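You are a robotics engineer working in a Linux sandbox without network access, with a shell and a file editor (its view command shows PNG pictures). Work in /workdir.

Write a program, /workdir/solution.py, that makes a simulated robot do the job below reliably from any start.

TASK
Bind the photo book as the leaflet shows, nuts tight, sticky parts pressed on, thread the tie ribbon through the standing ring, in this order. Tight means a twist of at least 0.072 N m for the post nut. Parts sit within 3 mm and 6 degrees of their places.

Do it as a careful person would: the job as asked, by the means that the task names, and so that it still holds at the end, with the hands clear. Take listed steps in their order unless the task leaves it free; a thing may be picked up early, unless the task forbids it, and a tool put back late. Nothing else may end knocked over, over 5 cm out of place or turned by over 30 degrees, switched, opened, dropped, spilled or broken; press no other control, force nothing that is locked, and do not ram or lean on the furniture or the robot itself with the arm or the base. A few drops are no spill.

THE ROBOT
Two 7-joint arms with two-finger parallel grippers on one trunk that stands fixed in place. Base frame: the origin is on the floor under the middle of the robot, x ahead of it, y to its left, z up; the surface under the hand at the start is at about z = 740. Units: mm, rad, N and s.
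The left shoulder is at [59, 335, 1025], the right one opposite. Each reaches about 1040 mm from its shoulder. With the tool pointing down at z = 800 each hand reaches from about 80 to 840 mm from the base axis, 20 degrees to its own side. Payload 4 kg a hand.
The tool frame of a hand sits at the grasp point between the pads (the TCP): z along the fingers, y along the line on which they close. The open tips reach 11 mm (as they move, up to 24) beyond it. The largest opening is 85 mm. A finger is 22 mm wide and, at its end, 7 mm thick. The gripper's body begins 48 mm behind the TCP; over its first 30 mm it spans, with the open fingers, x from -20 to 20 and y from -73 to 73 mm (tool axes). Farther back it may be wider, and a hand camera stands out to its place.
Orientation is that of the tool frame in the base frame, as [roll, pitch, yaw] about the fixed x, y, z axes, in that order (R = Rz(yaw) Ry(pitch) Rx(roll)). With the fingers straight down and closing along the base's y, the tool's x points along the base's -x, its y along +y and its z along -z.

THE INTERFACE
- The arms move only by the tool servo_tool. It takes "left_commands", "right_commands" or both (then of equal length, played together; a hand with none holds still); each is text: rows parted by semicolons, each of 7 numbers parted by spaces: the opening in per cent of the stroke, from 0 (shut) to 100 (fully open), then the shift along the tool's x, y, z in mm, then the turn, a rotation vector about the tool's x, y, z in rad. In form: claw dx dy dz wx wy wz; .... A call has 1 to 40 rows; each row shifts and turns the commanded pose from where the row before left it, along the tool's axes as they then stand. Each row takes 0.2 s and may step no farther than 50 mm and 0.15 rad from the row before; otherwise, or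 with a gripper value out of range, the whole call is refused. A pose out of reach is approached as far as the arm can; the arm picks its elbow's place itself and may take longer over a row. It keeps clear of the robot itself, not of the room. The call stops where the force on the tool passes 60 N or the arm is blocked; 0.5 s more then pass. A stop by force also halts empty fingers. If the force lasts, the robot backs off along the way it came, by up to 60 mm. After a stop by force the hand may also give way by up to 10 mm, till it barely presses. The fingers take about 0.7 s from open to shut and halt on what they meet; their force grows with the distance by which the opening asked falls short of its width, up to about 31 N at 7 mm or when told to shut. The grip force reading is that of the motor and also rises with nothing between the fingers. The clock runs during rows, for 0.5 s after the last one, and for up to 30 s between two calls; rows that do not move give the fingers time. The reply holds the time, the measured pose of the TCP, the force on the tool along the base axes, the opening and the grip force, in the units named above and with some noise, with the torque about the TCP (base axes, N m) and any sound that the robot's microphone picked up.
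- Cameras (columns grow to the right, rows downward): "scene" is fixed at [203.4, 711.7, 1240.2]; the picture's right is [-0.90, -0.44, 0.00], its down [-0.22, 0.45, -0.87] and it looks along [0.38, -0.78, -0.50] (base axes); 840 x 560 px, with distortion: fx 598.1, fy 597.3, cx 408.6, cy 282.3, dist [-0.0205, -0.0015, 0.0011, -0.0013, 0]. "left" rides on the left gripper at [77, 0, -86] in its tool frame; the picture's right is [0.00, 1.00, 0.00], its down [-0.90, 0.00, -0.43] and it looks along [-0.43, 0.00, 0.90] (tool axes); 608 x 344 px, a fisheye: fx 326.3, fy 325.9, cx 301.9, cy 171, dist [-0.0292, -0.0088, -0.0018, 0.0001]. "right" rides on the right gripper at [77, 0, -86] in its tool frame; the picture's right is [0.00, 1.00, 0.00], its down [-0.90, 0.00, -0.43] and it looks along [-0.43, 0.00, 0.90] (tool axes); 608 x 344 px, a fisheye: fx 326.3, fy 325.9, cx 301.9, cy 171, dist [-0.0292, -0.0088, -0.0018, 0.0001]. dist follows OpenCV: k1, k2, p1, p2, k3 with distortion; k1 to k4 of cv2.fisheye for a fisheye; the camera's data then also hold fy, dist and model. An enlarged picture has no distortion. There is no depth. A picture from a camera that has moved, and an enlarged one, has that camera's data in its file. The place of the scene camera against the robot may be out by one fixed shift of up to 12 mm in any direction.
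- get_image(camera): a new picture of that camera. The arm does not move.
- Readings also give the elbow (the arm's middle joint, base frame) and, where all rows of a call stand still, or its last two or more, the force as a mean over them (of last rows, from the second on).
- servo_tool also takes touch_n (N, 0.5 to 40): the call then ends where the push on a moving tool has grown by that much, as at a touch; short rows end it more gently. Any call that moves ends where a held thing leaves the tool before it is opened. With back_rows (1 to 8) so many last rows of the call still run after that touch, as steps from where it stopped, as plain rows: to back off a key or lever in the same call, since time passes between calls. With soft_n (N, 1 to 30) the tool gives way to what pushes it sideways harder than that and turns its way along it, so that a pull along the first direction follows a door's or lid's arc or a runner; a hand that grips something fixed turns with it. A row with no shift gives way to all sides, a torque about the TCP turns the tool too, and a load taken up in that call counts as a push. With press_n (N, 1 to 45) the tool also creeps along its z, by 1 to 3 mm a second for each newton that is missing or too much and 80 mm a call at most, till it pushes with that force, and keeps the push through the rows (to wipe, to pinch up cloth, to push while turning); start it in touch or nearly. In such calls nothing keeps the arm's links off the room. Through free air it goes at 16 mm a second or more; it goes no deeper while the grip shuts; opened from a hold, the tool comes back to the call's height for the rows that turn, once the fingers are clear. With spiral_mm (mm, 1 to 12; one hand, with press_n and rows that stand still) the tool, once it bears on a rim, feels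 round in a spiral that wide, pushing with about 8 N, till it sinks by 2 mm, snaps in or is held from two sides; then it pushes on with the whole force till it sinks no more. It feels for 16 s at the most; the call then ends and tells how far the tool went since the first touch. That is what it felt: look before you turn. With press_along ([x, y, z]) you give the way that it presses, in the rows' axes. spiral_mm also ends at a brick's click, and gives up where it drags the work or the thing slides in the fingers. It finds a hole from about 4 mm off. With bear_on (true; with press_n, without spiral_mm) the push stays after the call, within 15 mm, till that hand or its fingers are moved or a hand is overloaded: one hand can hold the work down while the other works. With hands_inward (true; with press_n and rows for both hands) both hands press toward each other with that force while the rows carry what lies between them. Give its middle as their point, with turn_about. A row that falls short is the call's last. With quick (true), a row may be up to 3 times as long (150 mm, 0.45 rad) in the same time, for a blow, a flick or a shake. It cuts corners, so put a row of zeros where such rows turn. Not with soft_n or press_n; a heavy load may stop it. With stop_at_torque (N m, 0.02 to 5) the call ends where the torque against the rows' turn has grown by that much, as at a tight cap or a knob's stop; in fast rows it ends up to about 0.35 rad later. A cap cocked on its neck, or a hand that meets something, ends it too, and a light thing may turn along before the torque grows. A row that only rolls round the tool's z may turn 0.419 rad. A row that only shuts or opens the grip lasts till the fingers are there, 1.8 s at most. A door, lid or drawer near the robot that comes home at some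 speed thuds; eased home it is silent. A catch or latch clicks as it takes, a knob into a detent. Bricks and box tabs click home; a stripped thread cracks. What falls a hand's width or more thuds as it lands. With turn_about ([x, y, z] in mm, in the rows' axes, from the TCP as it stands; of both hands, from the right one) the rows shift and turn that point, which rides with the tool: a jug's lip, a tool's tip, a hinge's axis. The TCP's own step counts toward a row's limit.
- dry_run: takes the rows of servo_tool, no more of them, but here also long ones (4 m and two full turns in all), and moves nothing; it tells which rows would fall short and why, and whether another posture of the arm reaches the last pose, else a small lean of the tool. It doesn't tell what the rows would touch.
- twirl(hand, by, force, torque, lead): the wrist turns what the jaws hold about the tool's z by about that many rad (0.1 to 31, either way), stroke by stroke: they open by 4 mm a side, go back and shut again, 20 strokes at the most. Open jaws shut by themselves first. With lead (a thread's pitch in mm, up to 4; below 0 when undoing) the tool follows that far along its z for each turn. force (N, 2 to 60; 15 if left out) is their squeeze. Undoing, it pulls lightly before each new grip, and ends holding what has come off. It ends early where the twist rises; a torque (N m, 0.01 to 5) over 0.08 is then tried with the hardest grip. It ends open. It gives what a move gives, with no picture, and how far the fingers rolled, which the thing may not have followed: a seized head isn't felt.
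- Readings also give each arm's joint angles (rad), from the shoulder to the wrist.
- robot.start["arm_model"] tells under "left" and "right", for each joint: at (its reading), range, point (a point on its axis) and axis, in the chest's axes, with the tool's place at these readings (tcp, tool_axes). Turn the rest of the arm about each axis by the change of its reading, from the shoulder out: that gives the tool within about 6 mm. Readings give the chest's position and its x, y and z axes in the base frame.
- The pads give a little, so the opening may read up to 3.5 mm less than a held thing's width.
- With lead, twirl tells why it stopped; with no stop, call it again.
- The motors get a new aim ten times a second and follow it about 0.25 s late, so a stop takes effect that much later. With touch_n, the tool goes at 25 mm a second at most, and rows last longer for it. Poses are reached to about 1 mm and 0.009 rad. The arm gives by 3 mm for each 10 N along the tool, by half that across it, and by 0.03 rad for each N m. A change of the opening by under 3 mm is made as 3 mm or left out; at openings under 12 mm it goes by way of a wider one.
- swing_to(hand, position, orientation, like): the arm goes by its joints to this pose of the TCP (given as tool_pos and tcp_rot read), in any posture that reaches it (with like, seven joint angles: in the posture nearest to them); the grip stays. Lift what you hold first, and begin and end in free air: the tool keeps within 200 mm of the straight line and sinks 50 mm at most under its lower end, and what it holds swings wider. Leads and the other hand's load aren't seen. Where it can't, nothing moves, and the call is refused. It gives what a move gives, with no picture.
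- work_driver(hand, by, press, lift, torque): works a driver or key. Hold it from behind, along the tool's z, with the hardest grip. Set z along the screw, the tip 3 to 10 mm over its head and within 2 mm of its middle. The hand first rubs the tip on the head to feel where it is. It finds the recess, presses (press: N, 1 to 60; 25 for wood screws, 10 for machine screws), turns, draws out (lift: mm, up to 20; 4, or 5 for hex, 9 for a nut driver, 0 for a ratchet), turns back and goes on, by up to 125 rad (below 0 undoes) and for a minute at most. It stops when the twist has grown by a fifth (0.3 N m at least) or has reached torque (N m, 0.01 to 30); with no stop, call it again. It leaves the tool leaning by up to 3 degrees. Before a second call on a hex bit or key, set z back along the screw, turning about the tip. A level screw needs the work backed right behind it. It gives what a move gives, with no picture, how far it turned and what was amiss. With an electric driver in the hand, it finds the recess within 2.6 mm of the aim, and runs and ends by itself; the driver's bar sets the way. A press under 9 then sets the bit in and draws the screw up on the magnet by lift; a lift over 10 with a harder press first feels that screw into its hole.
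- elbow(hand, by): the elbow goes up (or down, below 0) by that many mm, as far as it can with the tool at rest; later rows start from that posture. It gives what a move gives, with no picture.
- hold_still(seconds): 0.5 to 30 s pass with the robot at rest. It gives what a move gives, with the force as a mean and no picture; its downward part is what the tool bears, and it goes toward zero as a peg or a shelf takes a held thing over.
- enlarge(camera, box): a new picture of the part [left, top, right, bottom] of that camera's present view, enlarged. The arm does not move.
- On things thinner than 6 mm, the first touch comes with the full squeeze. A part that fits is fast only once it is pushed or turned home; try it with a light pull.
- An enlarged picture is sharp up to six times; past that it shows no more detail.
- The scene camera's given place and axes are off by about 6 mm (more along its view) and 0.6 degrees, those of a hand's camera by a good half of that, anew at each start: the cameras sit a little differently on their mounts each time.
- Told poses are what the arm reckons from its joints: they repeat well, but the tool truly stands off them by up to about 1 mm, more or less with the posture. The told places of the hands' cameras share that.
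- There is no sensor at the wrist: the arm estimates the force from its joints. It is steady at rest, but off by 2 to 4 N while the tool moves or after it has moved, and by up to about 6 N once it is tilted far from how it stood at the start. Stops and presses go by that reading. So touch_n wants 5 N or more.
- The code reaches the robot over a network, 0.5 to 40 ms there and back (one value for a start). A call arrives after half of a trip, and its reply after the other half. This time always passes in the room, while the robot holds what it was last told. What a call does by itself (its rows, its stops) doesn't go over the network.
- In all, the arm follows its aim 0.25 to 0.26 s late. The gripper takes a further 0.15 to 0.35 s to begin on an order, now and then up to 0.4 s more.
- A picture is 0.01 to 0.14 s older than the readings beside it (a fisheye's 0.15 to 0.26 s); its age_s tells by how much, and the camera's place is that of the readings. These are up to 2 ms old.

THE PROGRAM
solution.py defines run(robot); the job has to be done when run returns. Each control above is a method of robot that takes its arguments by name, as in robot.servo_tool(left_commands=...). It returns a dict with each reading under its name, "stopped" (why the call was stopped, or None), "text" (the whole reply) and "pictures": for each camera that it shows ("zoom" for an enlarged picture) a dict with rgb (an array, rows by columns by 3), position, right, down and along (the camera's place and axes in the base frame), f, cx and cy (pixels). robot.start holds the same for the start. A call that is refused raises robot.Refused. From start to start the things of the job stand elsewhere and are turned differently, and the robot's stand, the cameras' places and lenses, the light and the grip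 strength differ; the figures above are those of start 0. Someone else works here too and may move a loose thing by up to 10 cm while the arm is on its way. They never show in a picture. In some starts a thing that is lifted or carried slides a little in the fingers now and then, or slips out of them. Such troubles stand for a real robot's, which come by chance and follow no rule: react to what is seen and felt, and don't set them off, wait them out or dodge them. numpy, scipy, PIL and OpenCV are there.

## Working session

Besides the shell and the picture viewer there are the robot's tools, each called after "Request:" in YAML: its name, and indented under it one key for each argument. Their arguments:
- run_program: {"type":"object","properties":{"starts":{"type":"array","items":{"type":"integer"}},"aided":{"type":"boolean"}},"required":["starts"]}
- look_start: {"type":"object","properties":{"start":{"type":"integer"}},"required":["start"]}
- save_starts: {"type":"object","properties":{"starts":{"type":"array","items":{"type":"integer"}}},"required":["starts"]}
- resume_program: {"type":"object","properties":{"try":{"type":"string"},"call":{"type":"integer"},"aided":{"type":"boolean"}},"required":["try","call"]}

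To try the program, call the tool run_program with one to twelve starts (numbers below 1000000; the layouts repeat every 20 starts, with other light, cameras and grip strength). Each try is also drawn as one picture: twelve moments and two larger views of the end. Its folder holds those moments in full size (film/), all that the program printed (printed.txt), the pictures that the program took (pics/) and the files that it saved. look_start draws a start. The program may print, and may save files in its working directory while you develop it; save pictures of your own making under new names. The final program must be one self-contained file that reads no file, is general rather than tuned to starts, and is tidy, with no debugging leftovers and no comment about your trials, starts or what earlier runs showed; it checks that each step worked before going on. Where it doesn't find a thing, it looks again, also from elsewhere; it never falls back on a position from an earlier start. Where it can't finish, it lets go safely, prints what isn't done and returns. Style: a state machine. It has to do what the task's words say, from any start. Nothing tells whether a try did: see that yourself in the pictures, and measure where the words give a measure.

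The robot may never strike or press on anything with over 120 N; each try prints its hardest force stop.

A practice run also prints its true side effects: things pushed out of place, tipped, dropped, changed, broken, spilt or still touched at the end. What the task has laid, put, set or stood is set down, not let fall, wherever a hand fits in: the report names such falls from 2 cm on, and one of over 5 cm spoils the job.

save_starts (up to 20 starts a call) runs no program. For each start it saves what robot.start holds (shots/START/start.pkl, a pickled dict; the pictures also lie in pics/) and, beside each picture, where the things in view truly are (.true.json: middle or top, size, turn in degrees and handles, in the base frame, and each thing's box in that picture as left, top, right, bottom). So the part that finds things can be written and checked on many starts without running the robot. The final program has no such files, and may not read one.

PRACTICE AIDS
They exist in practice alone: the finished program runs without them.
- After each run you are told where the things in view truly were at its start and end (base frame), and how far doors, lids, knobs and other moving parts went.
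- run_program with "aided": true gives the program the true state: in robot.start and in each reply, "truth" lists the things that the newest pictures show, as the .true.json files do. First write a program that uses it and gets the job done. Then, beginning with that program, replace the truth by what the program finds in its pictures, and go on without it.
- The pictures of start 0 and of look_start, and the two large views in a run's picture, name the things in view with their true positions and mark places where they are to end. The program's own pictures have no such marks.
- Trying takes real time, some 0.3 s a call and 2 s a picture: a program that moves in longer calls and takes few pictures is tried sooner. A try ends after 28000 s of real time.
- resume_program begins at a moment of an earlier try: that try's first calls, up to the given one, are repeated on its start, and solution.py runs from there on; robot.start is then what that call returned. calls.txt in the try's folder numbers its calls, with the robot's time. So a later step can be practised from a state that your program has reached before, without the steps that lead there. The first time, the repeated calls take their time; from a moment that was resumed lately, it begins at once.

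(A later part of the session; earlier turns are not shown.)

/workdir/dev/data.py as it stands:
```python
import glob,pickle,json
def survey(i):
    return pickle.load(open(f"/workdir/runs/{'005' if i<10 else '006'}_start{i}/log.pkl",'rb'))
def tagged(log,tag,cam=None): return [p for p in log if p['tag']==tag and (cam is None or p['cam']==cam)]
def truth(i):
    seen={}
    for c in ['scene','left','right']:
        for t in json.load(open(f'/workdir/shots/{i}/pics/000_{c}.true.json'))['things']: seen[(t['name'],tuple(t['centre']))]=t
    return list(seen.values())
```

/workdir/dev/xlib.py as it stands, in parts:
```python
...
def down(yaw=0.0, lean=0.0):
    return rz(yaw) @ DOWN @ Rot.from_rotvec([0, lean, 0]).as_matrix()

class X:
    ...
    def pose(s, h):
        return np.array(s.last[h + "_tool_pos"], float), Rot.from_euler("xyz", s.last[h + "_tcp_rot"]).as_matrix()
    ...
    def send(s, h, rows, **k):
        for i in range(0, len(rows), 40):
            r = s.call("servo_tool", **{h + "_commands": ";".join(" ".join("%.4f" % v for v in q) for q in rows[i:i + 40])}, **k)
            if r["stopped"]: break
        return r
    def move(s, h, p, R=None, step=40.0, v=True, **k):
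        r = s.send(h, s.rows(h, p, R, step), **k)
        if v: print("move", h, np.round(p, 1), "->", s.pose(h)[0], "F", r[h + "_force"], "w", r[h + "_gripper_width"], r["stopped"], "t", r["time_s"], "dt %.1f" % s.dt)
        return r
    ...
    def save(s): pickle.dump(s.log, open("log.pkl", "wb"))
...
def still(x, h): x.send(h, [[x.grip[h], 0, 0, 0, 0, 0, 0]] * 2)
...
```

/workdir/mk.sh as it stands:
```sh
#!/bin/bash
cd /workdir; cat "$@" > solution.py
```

```bash
cd /workdir
cat > dev/e5.py <<'EOF'
def run(robot):
    x = X(robot)
    import sys; sys.stdout = open("out.txt", "w")
    np.set_printoptions(precision=1, suppress=True, linewidth=200)
    x.move("right", [400, -400, 1050], v=False)
    h = "left"
    for P, R in (([540, -20, 900], down(math.pi / 2, 0.2)), ([640, 20, 900], down(math.pi / 2, 0.35))):
        x.move(h, P, R, v=False); still(x, h)
        cmd = np.array(P, float)
        def go(*ds):
            nonlocal cmd
            rows = [[100, *(R.T @ np.array(d, float)), 0, 0, 0] for d in ds] + [[100, 0, 0, 0, 0, 0, 0]]
            x.send(h, rows); cmd = cmd + np.sum(ds, 0); return x.pose(h)[0]
        def ang(): return Rot.from_matrix(x.pose(h)[1] @ R.T).as_rotvec() * 1000
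        print("down steps", *[go([0, 0, -2]) - cmd for i in range(10)])
        print("repeat"); goal = cmd.copy()
        for i in range(5): print("  ", go([0, 0, 10], [0, 0, 0], [0, 0, -5], [0, 0, -5]) - goal, ang(), x.last[h + "_joint angles"])
        print("compensate")
        for i in range(6):
            e = x.pose(h)[0] - goal
            print("  ", go([0, 0, 10], -e, [0, 0, -5], [0, 0, -5]) - goal, ang())
        print("direct")
        for i in range(10):
            e = x.pose(h)[0] - goal - [1.5, -1.0, 0]
            print("  ", go(-e) - goal - [1.5, -1.0, 0], cmd - goal)
        print("x steps", *[go([0.5, 0, 0]) - cmd for i in range(10)])
        print("y steps", *[go([0, 0.5, 0]) - cmd for i in range(10)])
    x.save(); sys.stdout.flush()
EOF
./mk.sh dev/xlib.py dev/e5.py
```

```text
(no output)
```

Request:
run_program:
  starts: [1]

```text
start 1: the program ran to its end; ended at 116 s after 107 calls; force stops 0; side effects: none; picture: runs/010_start1/film.png
truly, at the start (base frame, mm): green cover tag middle [436.0, -399.0, 755.0], turned -89.0 degrees; back cover middle [389.0, -205.0, 774.0], turned -174.0 degrees; blue photo page middle [470.0, 166.0, 756.0], turned -91.0 degrees; spacer strip middle [515.0, -214.0, 755.0], turned -89.0 degrees; yellow photo page middle [550.0, 298.0, 756.0], turned -88.0 degrees; spacer strip middle [516.0, -262.0, 755.0], turned -89.0 degrees; purple photo page middle [387.0, 164.0, 756.0], turned -87.0 degrees; spacer strip middle [517.0, -310.0, 755.0], turned -89.0 degrees; orange photo page middle [553.0, 168.0, 756.0], turned -90.0 degrees; spacer strip middle [518.0, -358.0, 755.0], turned -89.0 degrees; teal photo page middle [384.0, 294.0, 756.0], turned -88.0 degrees; spacer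 strip middle [519.0, -406.0, 755.0], turned -89.0 degrees; front cover middle [467.0, 296.0, 755.0], turned -89.0 degrees; white cover tag middle [349.0, -229.0, 755.0], turned -89.0 degrees; heart sticker middle [352.0, -306.0, 756.0], turned -89.0 degrees; standing ring middle [468.0, -274.0, 759.0], turned 125.0 degrees
truly, at the end (base frame, mm): green cover tag middle [436.0, -399.0, 755.0], turned -89.0 degrees; back cover middle [389.0, -205.0, 774.0], turned -174.0 degrees; blue photo page middle [470.0, 166.0, 756.0], turned -91.0 degrees; spacer strip middle [515.0, -214.0, 755.0], turned -89.0 degrees; yellow photo page middle [550.0, 298.0, 756.0], turned -88.0 degrees; spacer strip middle [516.0, -262.0, 755.0], turned -89.0 degrees; purple photo page middle [387.0, 164.0, 756.0], turned -87.0 degrees; spacer strip middle [517.0, -310.0, 755.0], turned -89.0 degrees; orange photo page middle [553.0, 168.0, 756.0], turned -90.0 degrees; spacer strip middle [518.0, -358.0, 755.0], turned -89.0 degrees; teal photo page middle [384.0, 294.0, 756.0], turned -88.0 degrees; spacer strip middle [519.0, -406.0, 755.0], turned -89.0 degrees; front cover middle [467.0, 296.0, 755.0], turned -89.0 degrees; white cover tag middle [349.0, -229.0, 755.0], turned -89.0 degrees; heart sticker middle [352.0, -306.0, 756.0], turned -89.0 degrees; standing ring middle [468.0, -274.0, 759.0], turned 125.0 degrees
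```

```bash
cd /workdir; cat runs/010_start1/out.txt
```

```text
down steps [-0.3 -0.1 -0.3] [ 0.  -0.1  0. ] [-0.4  0.  -0.2] [-0.3 -0.1 -0.2] [ 0.1 -0.3 -0.3] [ 0.1 -0.4 -0.3] [ 0.3 -0.4 -0.5] [ 0.5 -0.3 -0.4] [ 0.5 -0.4 -0.3] [ 0.4 -0.3 -0.1]
repeat
   [ 0.  -0.5 -0.1] [-3.  -1.6 -0.9] [0.506, 0.745, -0.061, 1.332, -0.159, 0.965, 1.108]
   [0.4 0.  0.2] [-3.  -1.6 -0.9] [0.503, 0.745, -0.063, 1.33, -0.157, 0.965, 1.108]
   [ 0.4 -0.5 -0.1] [-3.   0.4 -1.3] [0.503, 0.747, -0.066, 1.33, -0.155, 0.965, 1.107]
   [ 0.2 -0.3  0.1] [-3.  -1.6 -0.9] [0.501, 0.745, -0.068, 1.33, -0.154, 0.965, 1.105]
   [ 0.2 -0.6  0.3] [-3.  -1.6 -0.9] [0.501, 0.745, -0.07, 1.33, -0.152, 0.967, 1.103]
compensate
   [ 0.1  0.4 -0.4] [-3.  -1.6 -0.9]
   [ 0.4 -0.2 -0.1] [-3.  -1.6 -0.9]
   [-1.   0.4 -0.4] [-3.   0.4 -1.3]
   [ 0.3 -0.8  0.7] [-3.  -1.6 -0.9]
   [ 0.   0.1 -0.3] [-3.  -1.6 -0.9]
   [-0.3  0.3 -0.3] [-3.  -1.6 -0.9]
direct
   [ 0.1 -0.1 -0.2] [ 1.8 -0.6  0.5]
   [ 0.1 -0.1  0.1] [ 1.7 -0.5  0.7]
   [ 0.1 -0.1  0. ] [ 1.6 -0.4  0.6]
   [ 0.1 -0.1  0. ] [ 1.5 -0.3  0.6]
   [ 0.1 -0.1  0. ] [ 1.4 -0.2  0.6]
   [ 0.1 -0.1  0. ] [ 1.3 -0.1  0.6]
   [-0.3  0.8  0. ] [1.2 0.  0.6]
   [ 0.2 -0.3  0.1] [ 1.5 -0.8  0.6]
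   [ 0.2 -0.3  0.3] [ 1.3 -0.5  0.5]
   [ 0.2 -0.3  0.3] [ 1.1 -0.2  0.2]
x steps [ 0.1 -1.1  0.1] [ 0.5 -0.6 -0.5] [ 0.  -0.6 -0.4] [ 0.5 -0.2 -0.2] [ 0.  -0.2 -0.2] [-0.5 -0.2 -0.2] [ 0.2 -0.7 -0.3] [-0.3 -0.7 -0.2] [ 0.3 -0.5 -0.1] [-0.3 -0.5 -0.1]
y steps [-0.3 -1.  -0.1] [ 0.8 -0.9  0. ] [ 0.2 -0.6  0.1] [ 0.1 -1.1  0. ] [ 0.1 -0.8 -0.1] [ 0.1 -1.4 -0.3] [ 0.4 -0.4 -0.2] [ 0.4 -1.  -0.2] [ 0.2 -0.3  0. ] [ 0.1 -0.8 -0.1]
down steps [ 0.  -0.1 -0.1] [ 0.2 -0.1  0. ] [ 0.  -0.3  0.2] [-0.2 -0.2 -0.2] [-0.2  0.   0. ] [-0.1 -0.1 -0.1] [-0.1 -0.1 -0.2] [-0.2 -0.3 -0.3] [ 0.8  0.3 -0.1] [ 0.6  0.3 -0.3]
repeat
   [ 0.6  0.4 -0.4] [ 4.   1.5 -1.7] [0.271, 0.894, -0.148, 1.073, -0.237, 1.07, 1.319]
   [ 0.4  0.6 -0.6] [ 4.   1.5 -1.7] [0.269, 0.894, -0.15, 1.075, -0.236, 1.07, 1.319]
   [ 0.3  0.7 -0.1] [ 4.   1.5 -1.7] [0.269, 0.894, -0.152, 1.075, -0.234, 1.07, 1.318]
   [ 0.2  0.3 -0.4] [ 4.   1.5 -1.7] [0.269, 0.894, -0.154, 1.075, -0.232, 1.07, 1.316]
   [ 0.2  0.5 -0.2] [ 4.   1.5 -1.7] [0.267, 0.894, -0.155, 1.075, -0.23, 1.07, 1.316]
compensate
   [-0.1 -0.2 -0.5] [ 4.   1.5 -1.7]
   [0.3 0.2 0.6] [ 4.   1.5 -1.7]
   [ 0.1 -0.5 -0.3] [ 4.   1.5 -1.7]
   [-0.3  0.7  0.7] [ 4.   1.5 -1.7]
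   [ 0.2 -0.1 -0.4] [ 4.   1.5 -1.7]
   [-0.3  0.   0. ] [ 4.   1.5 -1.7]
direct
   [ 0.1 -0.3  0.2] [ 1.4 -1.6  0.1]
   [ 0.4  0.4 -0.3] [ 1.3 -1.3 -0.1]
   [-0.6 -0.1 -0.2] [ 0.9 -1.7  0.2]
   [ 0.2  0.2 -0.1] [ 1.5 -1.6  0.4]
   [0.3 0.1 0.2] [ 1.3 -1.8  0.5]
   [-0.6 -0.3  0.3] [ 1.  -1.9  0.3]
   [ 0.2  0.2 -0.5] [ 1.6 -1.6 -0. ]
   [0.1 0.1 0.7] [ 1.4 -1.8  0.5]
   [-0.1  0.1 -0.4] [ 1.3 -1.9 -0.2]
   [ 0.   0.1 -0.3] [ 1.4 -2.   0.2]
x steps [ 0.2  0.2 -0.7] [ 0.6  0.5 -0.2] [ 0.   0.6 -0.7] [-0.5  0.5 -0.6] [ 0.2  0.7 -0.3] [-0.4  0.7 -0.2] [ 0.3  0.1 -0.7] [-0.1  0.2 -0.4] [ 0.4  0.6 -0.1] [-0.1  0.6  0. ]
y steps [-0.1  0.1  0. ] [ 0.5  0.8 -0.3] [ 0.4  0.3 -0.3] [ 0.   1.  -0.1] [-0.1  0.4 -0.2] [ 0.5  1.3 -0.1] [ 0.5  0.8 -0.1] [ 0.2  1.  -0.1] [ 0.2  0.5 -0.2] [-0.4  0.9 -0.2]
```

```bash
cd /workdir; mkdir -p src
cat > src/a_geometry.py <<'EOF'
"""Binds the photo book as its leaflet shows and threads the tie ribbon through the standing ring.

Lengths are in mm, angles in rad and forces in N. A pose is a 4 x 4 matrix in the base frame.
"""
import itertools
import math

import cv2
import numpy as np
from scipy import ndimage, optimize
from scipy.spatial.transform import Rotation

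TABLE = 740.0
UP = np.array([0.0, 0.0, 1.0])


# ---------------------------------------------------------------- poses

def unit(vector):
    return vector / np.linalg.norm(vector, axis=-1, keepdims=True)


def pose_of(axes, origin):
    pose = np.eye(4)
    pose[:3, :3], pose[:3, 3] = axes, origin
    return pose


def shift(x, y, z):
    return pose_of(np.eye(3), (x, y, z))


def turn(x, y, z):
    return pose_of(Rotation.from_rotvec((x, y, z)).as_matrix(), 0)


def nudge(six):
    """The pose for a shift and a rotation vector."""
    return pose_of(Rotation.from_rotvec(six[3:]).as_matrix(), six[:3])


def level(x, y, z, yaw=0.0):
    return shift(x, y, z) @ turn(0, 0, yaw)


def inverse(pose):
    return pose_of(pose[:3, :3].T, -pose[:3, :3].T @ pose[:3, 3])


def apply(pose, points):
    return np.asarray(points, float) @ pose[:3, :3].T + pose[:3, 3]


def place(pose):
    return pose[:3, 3].copy()


def heading(pose):
    return math.atan2(pose[1, 0], pose[0, 0])


def tilt(pose):
    return math.acos(min(1.0, abs(pose[2, 2])))


def wrap(angle, period=2 * math.pi):
    return (angle + period / 2) % period - period / 2


def gap(a, b):
    """The level distance between two points."""
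    return math.hypot(a[0] - b[0], a[1] - b[1])


def rotation_between(start, end):
    """The rotation vector, in the base axes, that turns one pose into another."""
    return Rotation.from_matrix(end[:3, :3] @ start[:3, :3].T).as_rotvec()


EOF
cat > dev/cal0.py <<'EOF'
import sys; sys.path.insert(0,'/workdir/dev')
exec(open('/workdir/src/a_geometry.py').read())
from data import *
class V:
    def __init__(s,p):
        s.rgb=p['rgb'].astype(np.float32); s.f=p['f']; s.c=np.array([p['cx'],p['cy']])
        A=np.array([p['right'],p['down'],p['along']]).T; u,_,vt=np.linalg.svd(A); s.told=pose_of(u@vt,p['position']); s.pose=s.told
    def project(s,P):
        q=apply(inverse(s.pose),P); return q[...,:2]/q[...,2:]*s.f+s.c
    def sample(s,P):
        uv=s.project(P).astype(np.float32); return cv2.remap(s.rgb,uv[...,0],uv[...,1],cv2.INTER_LINEAR)
def holes(v,c,half=170,z=757,res=0.5):
    g=np.arange(-half,half,res); X,Y=np.meshgrid(c[0]+g,c[1]+g,indexing='ij')
    im=v.sample(np.dstack([X,Y,np.full_like(X,z)])); L=np.log(im.max(2)+8)
    r=np.hypot(*np.meshgrid(*[np.arange(-12,13)*res]*2))
    inner=(r<2.7).astype(np.float32); ringk=((r>4)&(r<6)).astype(np.uint8)
    score=cv2.erode(L,ringk)-cv2.filter2D(L,-1,inner/inner.sum())
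    pk=(score==ndimage.maximum_filter(score,15))&(score>0.3)
    out=[]
    a=np.linspace(0,2*np.pi,32,endpoint=False); n=np.stack([np.cos(a),np.sin(a),0*a],1); s=np.arange(1.5,5.6,0.1)
    for i,j in zip(*np.nonzero(pk)):
        P=np.array([X[i,j],Y[i,j],z])
        for it in range(2):
            prof=v.sample(P+s[None,:,None]*n[:,None]); face=np.median(prof[:,-8:].reshape(-1,3),0)
            d=np.linalg.norm(prof-face,axis=2); d=ndimage.gaussian_filter1d(d,2,axis=1,order=1,mode='nearest')
            k=np.clip(d.argmin(1),1,len(s)-2); ii=np.arange(32); a0,a1,a2=d[ii,k-1],d[ii,k],d[ii,k+1]
            rr=s[k]+0.1*np.clip(0.5*(a0-a2)/(a0-2*a1+a2+1e-9),-1,1)
            A=np.c_[n[:,:2],np.ones(32)]; w=np.ones(32)
            for _ in range(4):
                sol=np.linalg.lstsq(A*w[:,None],rr*w,rcond=None)[0]; e=rr-A@sol; w=1/np.sqrt(1+(e/0.12)**2)
            P=P+[sol[0],sol[1],0]
        if 2.7<sol[2]<3.6 and np.percentile(abs(e),80)<0.2: out.append((P,sol[2],v.project(P)))
    return out
def calibrate(views,c,free_z=False,free_f=False):
    obs=[];pts=[]
    for k,v in enumerate(views):
        for P,r,uv in holes(v,c):
            d=[gap(P,q) for q in pts]
            if d and min(d)<14: j=int(np.argmin(d))
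            else: j=len(pts); pts.append(P)
            obs.append((k,j,uv,r))
    cnt=np.bincount([o[1] for o in obs]); obs=[o for o in obs if cnt[o[1]]>=3]
    pts=np.array(pts); K=np.array([o[0] for o in obs]); Jx=np.array([o[1] for o in obs]); UV=np.array([o[2] for o in obs])
    def res(x):
        P=pts.copy(); P[:,:2]+=x[8:].reshape(-1,2); P[:,2]+=x[6]; out=np.zeros((len(obs),2))
        for k,v in enumerate(views):
            m=K==k; q=apply(inverse(v.told@nudge(x[:6])),P[Jx[m]])
            out[m]=(q[:,:2]/q[:,2:]*(1+x[7])-(UV[m]-v.c)/v.f)*q[:,2:]
        return np.r_[out.ravel()/0.15,x[:3]/4,x[3:6]/0.007,x[6]/(5 if free_z else 0.01),x[7]/(0.02 if free_f else 1e-5),x[8:]/50]
    r=optimize.least_squares(res,np.zeros(8+2*len(pts)),loss='soft_l1',x_scale='jac')
    e=r.fun[:2*len(obs)].reshape(-1,2)*0.15
    P=pts.copy(); P[:,:2]+=r.x[8:].reshape(-1,2); P=P[cnt>=3]
    sp=[gap(a,b) for a,b in itertools.combinations(P,2) if abs(gap(a,b)-38)<1.5]
    return r.x[:8],np.sqrt((e**2).mean()),len(obs),np.median([o[3] for o in obs]),np.median(sp),P
if __name__=="__main__":
  np.set_printoptions(precision=2,suppress=True,linewidth=200)
  out={}
  for i in range(20):
    L=survey(i); T={t['name']:t for t in truth(i)}
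    for h,c in (('left',np.array(T['blue photo page']['centre'])+[0,65,0]),('right',np.array(T['heart sticker']['centre'])+[83,0,0])):
        vs=[V(p) for p in tagged(L,'cal',h)]
        x,rms,n,r,sp,P=calibrate(vs,c); out[i,h]=x[:6]
        if i<7:
            x2,rms2,_,_,sp2,_=calibrate(vs,c,True); x3,_,_,_,_,_=calibrate(vs[:4],c)
            print(i,h,x[:3],x[3:6]*1000,'rms %.2f n %d r %.2f sp %.2f'%(rms,n,r,sp),'| freez',x2[:3]-x[:3],'dz %.2f rms %.2f'%(x2[6],rms2),'| 4v',x3[:3]-x[:3])
  pickle.dump(out,open('/workdir/tmp/mounts.pkl','wb'))
EOF
time python3 dev/cal0.py
```

```text
0 left [ 1.61 -1.94  4.54] [ 4.17 -0.43 -2.13] rms 0.12 n 68 r 3.10 sp 38.25 | freez [-0.01 -0.06  0.19] dz -0.12 rms 0.12 | 4v [-0.14  0.39  0.63]
0 right [-2.23  2.39  0.55] [1.29 1.22 0.11] rms 0.08 n 58 r 3.03 sp 38.29 | freez [0.03 0.05 0.06] dz 0.08 rms 0.07 | 4v [ 0.4  -0.1   0.48]
1 left [-1.4   1.61 -7.04] [-8.85 -4.04  1.05] rms 0.21 n 67 r 3.01 sp 38.02 | freez [ 0.06 -0.64  1.46] dz -0.82 rms 0.19 | 4v [0.89 0.42 2.08]
1 right [ 1.66  1.47 -1.71] [-5.81  1.19  5.91] rms 0.08 n 58 r 2.98 sp 38.11 | freez [0.15 0.31 0.4 ] dz 0.54 rms 0.06 | 4v [ 0.05 -0.29 -0.4 ]
2 left [ 1.08  0.46 -3.55] [ 1.56  1.98 -4.69] rms 0.17 n 67 r 2.99 sp 38.25 | freez [ 0.08 -0.89  2.31] dz -1.36 rms 0.10 | 4v [ 0.13 -0.36  0.65]
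2 right [3.41 3.61 3.78] [-4.65  1.93  3.28] rms 0.15 n 51 r 2.85 sp 37.85 | freez [-0.03 -0.11 -0.07] dz -0.11 rms 0.15 | 4v [-0.85  0.55  0.61]
3 left [-2.18  1.3  -5.4 ] [  0.73  -1.81 -13.71] rms 0.20 n 66 r 2.98 sp 38.08 | freez [ 0.12 -0.48  2.76] dz -1.30 rms 0.15 | 4v [0.08 0.63 0.67]
3 right [-2.93  1.8  12.04] [-8.68 -7.74  7.29] rms 0.11 n 42 r 3.15 sp 37.72 | freez [-0.29 -0.71 -1.06] dz -0.87 rms 0.07 | 4v [0.02 0.07 0.19]
4 left [ 0.62  4.22 -1.53] [  4.74  -3.98 -18.63] rms 0.21 n 67 r 2.99 sp 38.29 | freez [ 0.12 -0.85  2.3 ] dz -1.37 rms 0.16 | 4v [0.22 0.5  1.56]
4 right [ 0.54 -3.9   1.24] [ 2.64 -2.26  4.64] rms 0.11 n 71 r 3.12 sp 38.04 | freez [0.09 0.13 0.12] dz 0.19 rms 0.10 | 4v [-0.19 -0.15  0.57]
5 left [ 1.91  0.2  -6.94] [ 0.37 -1.74 -5.04] rms 0.16 n 68 r 3.02 sp 37.96 | freez [-0.01 -0.6   2.21] dz -1.14 rms 0.12 | 4v [0.2  0.21 1.37]
5 right [-4.22 -2.58  7.07] [-0.63  1.41 -9.03] rms 0.18 n 59 r 2.97 sp 37.82 | freez [-0.23 -0.29 -0.18] dz -0.52 rms 0.18 | 4v [ 1.62 -0.48  1.24]
6 left [-0.56 -2.81 -2.28] [-4.16  0.78 -5.94] rms 0.17 n 67 r 3.08 sp 37.96 | freez [ 0.01 -0.25  1.13] dz -0.61 rms 0.15 | 4v [-0.26  0.89  0.44]
6 right [-1.02 -0.11 -2.78] [ 4.59  0.52 -4.59] rms 0.09 n 57 r 3.03 sp 38.37 | freez [0.21 0.43 0.58] dz 0.69 rms 0.07 | 4v [ 0.5  -0.14  0.02]
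real	1m25.926s
user	1m2.150s
sys	0m4.028s
```

```bash
cd /workdir; ls; ls dev src runs; cat mk.sh; cat dev/xlib.py
```

```text
dev
mk.sh
pics
runs
shots
solution.py
src
start0
tmp
dev:
cal0.py
cam.py
data.py
e1.py
e2.py
e3.py
e4.py
e5.py
view.py
vl.py
xlib.py

runs:
002_start3
003_start3
004_start0
004_start1
005_start0
005_start1
005_start2
005_start3
005_start4
005_start5
005_start6
005_start7
005_start8
005_start9
006_start10
006_start11
006_start12
006_start13
006_start14
006_start15
006_start16
006_start17
006_start18
006_start19
007_start1
008_start1
009_start1
010_start1

src:
a_geometry.py
#!/bin/bash
cd /workdir; cat "$@" > solution.py
import math, time, pickle
import numpy as np
import cv2
from scipy.spatial.transform import Rotation as Rot

DOWN = np.array([[-1.0, 0, 0], [0, 1, 0], [0, 0, -1]])
def rz(a): return Rot.from_rotvec([0, 0, a]).as_matrix()
def down(yaw=0.0, lean=0.0):
    return rz(yaw) @ DOWN @ Rot.from_rotvec([0, lean, 0]).as_matrix()

class X:
    def __init__(s, robot):
        s.r = robot; s.last = robot.start; s.grip = {"left": 100.0, "right": 100.0}; s.log = []
    def pose(s, h):
        return np.array(s.last[h + "_tool_pos"], float), Rot.from_euler("xyz", s.last[h + "_tcp_rot"]).as_matrix()
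    def call(s, name, **k):
        t = time.time()
        r = getattr(s.r, name)(**k)
        if "left_tool_pos" in r: s.last = r
        s.dt = time.time() - t
        return r
    def rows(s, h, p, R, step=40.0, turn=0.14):
        p0, R0 = s.pose(h)
        if R is None: R = R0
        w = Rot.from_matrix(R0.T @ R).as_rotvec(); d = np.array(p, float) - p0
        n = max(1, int(math.ceil(max(np.linalg.norm(d) / step, np.linalg.norm(w) / turn))))
        out = []; Rc = R0
        for i in range(n):
            out.append([s.grip[h], *(Rc.T @ d / n), *(w / n)])
            Rc = Rc @ Rot.from_rotvec(w / n).as_matrix()
        return out
    def send(s, h, rows, **k):
        for i in range(0, len(rows), 40):
            r = s.call("servo_tool", **{h + "_commands": ";".join(" ".join("%.4f" % v for v in q) for q in rows[i:i + 40])}, **k)
            if r["stopped"]: break
        return r
    def move(s, h, p, R=None, step=40.0, v=True, **k):
        r = s.send(h, s.rows(h, p, R, step), **k)
        if v: print("move", h, np.round(p, 1), "->", s.pose(h)[0], "F", r[h + "_force"], "w", r[h + "_gripper_width"], r["stopped"], "t", r["time_s"], "dt %.1f" % s.dt)
        return r
    def jaw(s, h, mm, n=1):
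        s.grip[h] = float(np.clip(mm / 85 * 100, 0, 100))
        r = s.send(h, [[s.grip[h], 0, 0, 0, 0, 0, 0]] * n)
        print("jaw", h, mm, "->", r[h + "_gripper_width"], r[h + "_gripper_force"], "F", r[h + "_force"], r["stopped"])
        return r
    def pic(s, cam, box=None, tag=""):
        r = s.call("get_image", camera=cam) if box is None else s.call("enlarge", camera=cam, box=[int(b) for b in box])
        p = dict(r["pictures"][cam if box is None else "zoom"])
        p["tag"] = tag; p["cam"] = cam; p["box"] = box
        if cam != "scene": p["pose"] = s.pose(cam); p["width"] = s.last[cam + "_gripper_width"]
        p["truth"] = r.get("truth")
        s.log.append(p)
        return p
    def save(s): pickle.dump(s.log, open("log.pkl", "wb"))
    def aim(s, h, target, dist, yaw=0.0, elev=math.pi / 2):
        """put the hand camera at dist from target, looking down by elev along the heading yaw"""
        R = down(yaw, math.atan2(0.43, 0.9) - (math.pi / 2 - elev))
        along = R @ np.array([-0.43, 0, 0.9]); along /= np.linalg.norm(along)
        return s.move(h, np.array(target) - dist * along - R @ np.array([77, 0, -86.0]), R)
def box_for(p, P, half):
    d = np.array(P) - p["position"]; x, y, z = d @ p["right"], d @ p["down"], d @ p["along"]
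    r = math.hypot(x, y) + 1e-9; t = math.atan2(r, z)
    u, v = 304 + 326 * t * x / r, 172 + 326 * t * y / r
    h = 326 * half / np.linalg.norm(d)
    return [max(0, u - h), max(0, v - h), min(608, u + h), min(344, v + h)]
def cam_of(x, h):
    p, R = x.pose(h)
    return dict(position=p + R @ [77, 0, -86], right=R @ [0, 1, 0], down=R @ [-0.9026, 0, -0.4305], along=R @ [-0.4305, 0, 0.9026])
def still(x, h): x.send(h, [[x.grip[h], 0, 0, 0, 0, 0, 0]] * 2)
def look(x, h, P, half, tag):
    return x.pic(h, box_for(cam_of(x, h), P, half), tag)
```

```bash
cd /workdir; cat src/a_geometry.py; cat dev/cal0.py; cat dev/cam.py dev/data.py dev/view.py dev/vl.py
```

```text
"""Binds the photo book as its leaflet shows and threads the tie ribbon through the standing ring.

Lengths are in mm, angles in rad and forces in N. A pose is a 4 x 4 matrix in the base frame.
"""
import itertools
import math

import cv2
import numpy as np
from scipy import ndimage, optimize
from scipy.spatial.transform import Rotation

TABLE = 740.0
UP = np.array([0.0, 0.0, 1.0])


# ---------------------------------------------------------------- poses

def unit(vector):
    return vector / np.linalg.norm(vector, axis=-1, keepdims=True)


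def pose_of(axes, origin):
    pose = np.eye(4)
    pose[:3, :3], pose[:3, 3] = axes, origin
    return pose


def shift(x, y, z):
    return pose_of(np.eye(3), (x, y, z))


def turn(x, y, z):
    return pose_of(Rotation.from_rotvec((x, y, z)).as_matrix(), 0)


def nudge(six):
    """The pose for a shift and a rotation vector."""
    return pose_of(Rotation.from_rotvec(six[3:]).as_matrix(), six[:3])


def level(x, y, z, yaw=0.0):
    return shift(x, y, z) @ turn(0, 0, yaw)


def inverse(pose):
    return pose_of(pose[:3, :3].T, -pose[:3, :3].T @ pose[:3, 3])


def apply(pose, points):
    return np.asarray(points, float) @ pose[:3, :3].T + pose[:3, 3]


def place(pose):
    return pose[:3, 3].copy()


def heading(pose):
    return math.atan2(pose[1, 0], pose[0, 0])


def tilt(pose):
    return math.acos(min(1.0, abs(pose[2, 2])))


def wrap(angle, period=2 * math.pi):
    return (angle + period / 2) % period - period / 2


def gap(a, b):
    """The level distance between two points."""
    return math.hypot(a[0] - b[0], a[1] - b[1])


def rotation_between(start, end):
    """The rotation vector, in the base axes, that turns one pose into another."""
    return Rotation.from_matrix(end[:3, :3] @ start[:3, :3].T).as_rotvec()


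import sys; sys.path.insert(0,'/workdir/dev')
exec(open('/workdir/src/a_geometry.py').read())
from data import *
class V:
    def __init__(s,p):
        s.rgb=p['rgb'].astype(np.float32); s.f=p['f']; s.c=np.array([p['cx'],p['cy']])
        A=np.array([p['right'],p['down'],p['along']]).T; u,_,vt=np.linalg.svd(A); s.told=pose_of(u@vt,p['position']); s.pose=s.told
    def project(s,P):
        q=apply(inverse(s.pose),P); return q[...,:2]/q[...,2:]*s.f+s.c
    def sample(s,P):
        uv=s.project(P).astype(np.float32); return cv2.remap(s.rgb,uv[...,0],uv[...,1],cv2.INTER_LINEAR)
def holes(v,c,half=170,z=757,res=0.5):
    g=np.arange(-half,half,res); X,Y=np.meshgrid(c[0]+g,c[1]+g,indexing='ij')
    im=v.sample(np.dstack([X,Y,np.full_like(X,z)])); L=np.log(im.max(2)+8)
    r=np.hypot(*np.meshgrid(*[np.arange(-12,13)*res]*2))
    inner=(r<2.7).astype(np.float32); ringk=((r>4)&(r<6)).astype(np.uint8)
    score=cv2.erode(L,ringk)-cv2.filter2D(L,-1,inner/inner.sum())
    pk=(score==ndimage.maximum_filter(score,15))&(score>0.3)
    out=[]
    a=np.linspace(0,2*np.pi,32,endpoint=False); n=np.stack([np.cos(a),np.sin(a),0*a],1); s=np.arange(1.5,5.6,0.1)
    for i,j in zip(*np.nonzero(pk)):
        P=np.array([X[i,j],Y[i,j],z])
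        for it in range(2):
            prof=v.sample(P+s[None,:,None]*n[:,None]); face=np.median(prof[:,-8:].reshape(-1,3),0)
            d=np.linalg.norm(prof-face,axis=2); d=ndimage.gaussian_filter1d(d,2,axis=1,order=1,mode='nearest')
            k=np.clip(d.argmin(1),1,len(s)-2); ii=np.arange(32); a0,a1,a2=d[ii,k-1],d[ii,k],d[ii,k+1]
            rr=s[k]+0.1*np.clip(0.5*(a0-a2)/(a0-2*a1+a2+1e-9),-1,1)
            A=np.c_[n[:,:2],np.ones(32)]; w=np.ones(32)
            for _ in range(4):
                sol=np.linalg.lstsq(A*w[:,None],rr*w,rcond=None)[0]; e=rr-A@sol; w=1/np.sqrt(1+(e/0.12)**2)
            P=P+[sol[0],sol[1],0]
        if 2.7<sol[2]<3.6 and np.percentile(abs(e),80)<0.2: out.append((P,sol[2],v.project(P)))
    return out
def calibrate(views,c,free_z=False,free_f=False):
    obs=[];pts=[]
    for k,v in enumerate(views):
        for P,r,uv in holes(v,c):
            d=[gap(P,q) for q in pts]
            if d and min(d)<14: j=int(np.argmin(d))
            else: j=len(pts); pts.append(P)
            obs.append((k,j,uv,r))
    cnt=np.bincount([o[1] for o in obs]); obs=[o for o in obs if cnt[o[1]]>=3]
    pts=np.array(pts); K=np.array([o[0] for o in obs]); Jx=np.array([o[1] for o in obs]); UV=np.array([o[2] for o in obs])
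    def res(x):
        P=pts.copy(); P[:,:2]+=x[8:].reshape(-1,2); P[:,2]+=x[6]; out=np.zeros((len(obs),2))
        for k,v in enumerate(views):
            m=K==k; q=apply(inverse(v.told@nudge(x[:6])),P[Jx[m]])
            out[m]=(q[:,:2]/q[:,2:]*(1+x[7])-(UV[m]-v.c)/v.f)*q[:,2:]
        return np.r_[out.ravel()/0.15,x[:3]/4,x[3:6]/0.007,x[6]/(5 if free_z else 0.01),x[7]/(0.02 if free_f else 1e-5),x[8:]/50]
    r=optimize.least_squares(res,np.zeros(8+2*len(pts)),loss='soft_l1',x_scale='jac')
    e=r.fun[:2*len(obs)].reshape(-1,2)*0.15
    P=pts.copy(); P[:,:2]+=r.x[8:].reshape(-1,2); P=P[cnt>=3]
    sp=[gap(a,b) for a,b in itertools.combinations(P,2) if abs(gap(a,b)-38)<1.5]
    return r.x[:8],np.sqrt((e**2).mean()),len(obs),np.median([o[3] for o in obs]),np.median(sp),P
if __name__=="__main__":
  np.set_printoptions(precision=2,suppress=True,linewidth=200)
  out={}
  for i in range(20):
    L=survey(i); T={t['name']:t for t in truth(i)}
    for h,c in (('left',np.array(T['blue photo page']['centre'])+[0,65,0]),('right',np.array(T['heart sticker']['centre'])+[83,0,0])):
        vs=[V(p) for p in tagged(L,'cal',h)]
        x,rms,n,r,sp,P=calibrate(vs,c); out[i,h]=x[:6]
        if i<7:
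            x2,rms2,_,_,sp2,_=calibrate(vs,c,True); x3,_,_,_,_,_=calibrate(vs[:4],c)
            print(i,h,x[:3],x[3:6]*1000,'rms %.2f n %d r %.2f sp %.2f'%(rms,n,r,sp),'| freez',x2[:3]-x[:3],'dz %.2f rms %.2f'%(x2[6],rms2),'| 4v',x3[:3]-x[:3])
  pickle.dump(out,open('/workdir/tmp/mounts.pkl','wb'))
import numpy as np, cv2
def project(p, P):
    P=np.asarray(P,float); d=P-np.array(p["position"])
    x=d@np.array(p["right"]); y=d@np.array(p["down"]); z=d@np.array(p["along"])
    m=p.get("model")
    if m=="fisheye":
        r=np.hypot(x,y)+1e-9; t=np.arctan2(r,z); k=p["dist"]
        td=t*(1+k[0]*t**2+k[1]*t**4+k[2]*t**6+k[3]*t**8); td=np.where(t<1.3,td,9)
        a,b=x/r*td,y/r*td
    else:
        z=np.maximum(z,1e-3); a,b=x/z,y/z
        if m=="radial":
            k1,k2,p1,p2,k3=p["dist"]; r2=np.minimum(a*a+b*b,2); g=1+k1*r2+k2*r2**2+k3*r2**3
            a,b=a*g+2*p1*a*b+p2*(r2+2*a*a), b*g+p1*(r2+2*b*b)+2*p2*a*b
    return np.stack([p["f"]*a+p["cx"],p.get("fy",p["f"])*b+p["cy"]],-1)
def top(p,x0,x1,y0,y1,z,res):
    xs=np.arange(x1,x0,-res); ys=np.arange(y1,y0,-res)
    Xg,Yg=np.meshgrid(xs,ys,indexing="ij")
    uv=project(p,np.stack([Xg,Yg,np.full_like(Xg,z)],-1)).astype(np.float32)
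    return cv2.remap(p["rgb"],uv[...,0],uv[...,1],cv2.INTER_CUBIC)
import glob,pickle,json
def survey(i):
    return pickle.load(open(f"/workdir/runs/{'005' if i<10 else '006'}_start{i}/log.pkl",'rb'))
def tagged(log,tag,cam=None): return [p for p in log if p['tag']==tag and (cam is None or p['cam']==cam)]
def truth(i):
    seen={}
    for c in ['scene','left','right']:
        for t in json.load(open(f'/workdir/shots/{i}/pics/000_{c}.true.json'))['things']: seen[(t['name'],tuple(t['centre']))]=t
    return list(seen.values())
import sys,glob,pickle
import numpy as np, cv2
def sheet(ims, out, cols=3, size=560, labels=None):
    n=len(ims); rows=(n+cols-1)//cols
    hs=max(int(size*im.shape[0]/im.shape[1]) for im in ims)
    W=np.zeros((rows*hs,cols*size,3),np.uint8)
    for i,im in enumerate(ims):
        if im.ndim==2: im=np.dstack([im]*3)
        s=size/im.shape[1]; t=cv2.resize(im,(size,int(im.shape[0]*s)),interpolation=cv2.INTER_AREA if s<1 else cv2.INTER_CUBIC)
        t=np.ascontiguousarray(t)
        if labels: cv2.putText(t,str(labels[i]),(4,16),0,0.55,(0,0,0),3);cv2.putText(t,str(labels[i]),(4,16),0,0.55,(255,255,0),1)
        W[(i//cols)*hs:(i//cols)*hs+t.shape[0],(i%cols)*size:(i%cols+1)*size]=t
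    cv2.imwrite(out,W[:,:,::-1])
if __name__=="__main__":
    run=glob.glob(f"/workdir/runs/{sys.argv[1]}*")[0]
    cols=int(sys.argv[2]); size=int(sys.argv[3])
    ims=[];lab=[]
    for a in sys.argv[4:]:
        if '-' in a: lo,hi=map(int,a.split('-')); ids=range(lo,hi+1)
        else: ids=[int(a)]
        for i in ids:
            for f in sorted(glob.glob(f"{run}/pics/{i:03d}_*.png")):
                ims.append(cv2.imread(f)[:,:,::-1]); lab.append(f.split('/')[-1][:-4])
    sheet(ims,"/workdir/tmp/a.png",cols,size,lab)
import sys,glob,pickle; sys.path.insert(0,'/workdir/dev')
from view import sheet
def load(r): return pickle.load(open(glob.glob(f"/workdir/runs/{r}*/log.pkl")[0],'rb'))
if __name__=="__main__":
    ims=[];lab=[]
    for r in sys.argv[1].split(','):
        for i,p in enumerate(load(r)):
            if p['tag'] in sys.argv[4:] or str(i) in sys.argv[4:]: ims.append(p['rgb']); lab.append(f"{r} {i} {p['tag']}")
    sheet(ims,'/workdir/tmp/a.png',int(sys.argv[2]),int(sys.argv[3]),lab)
```

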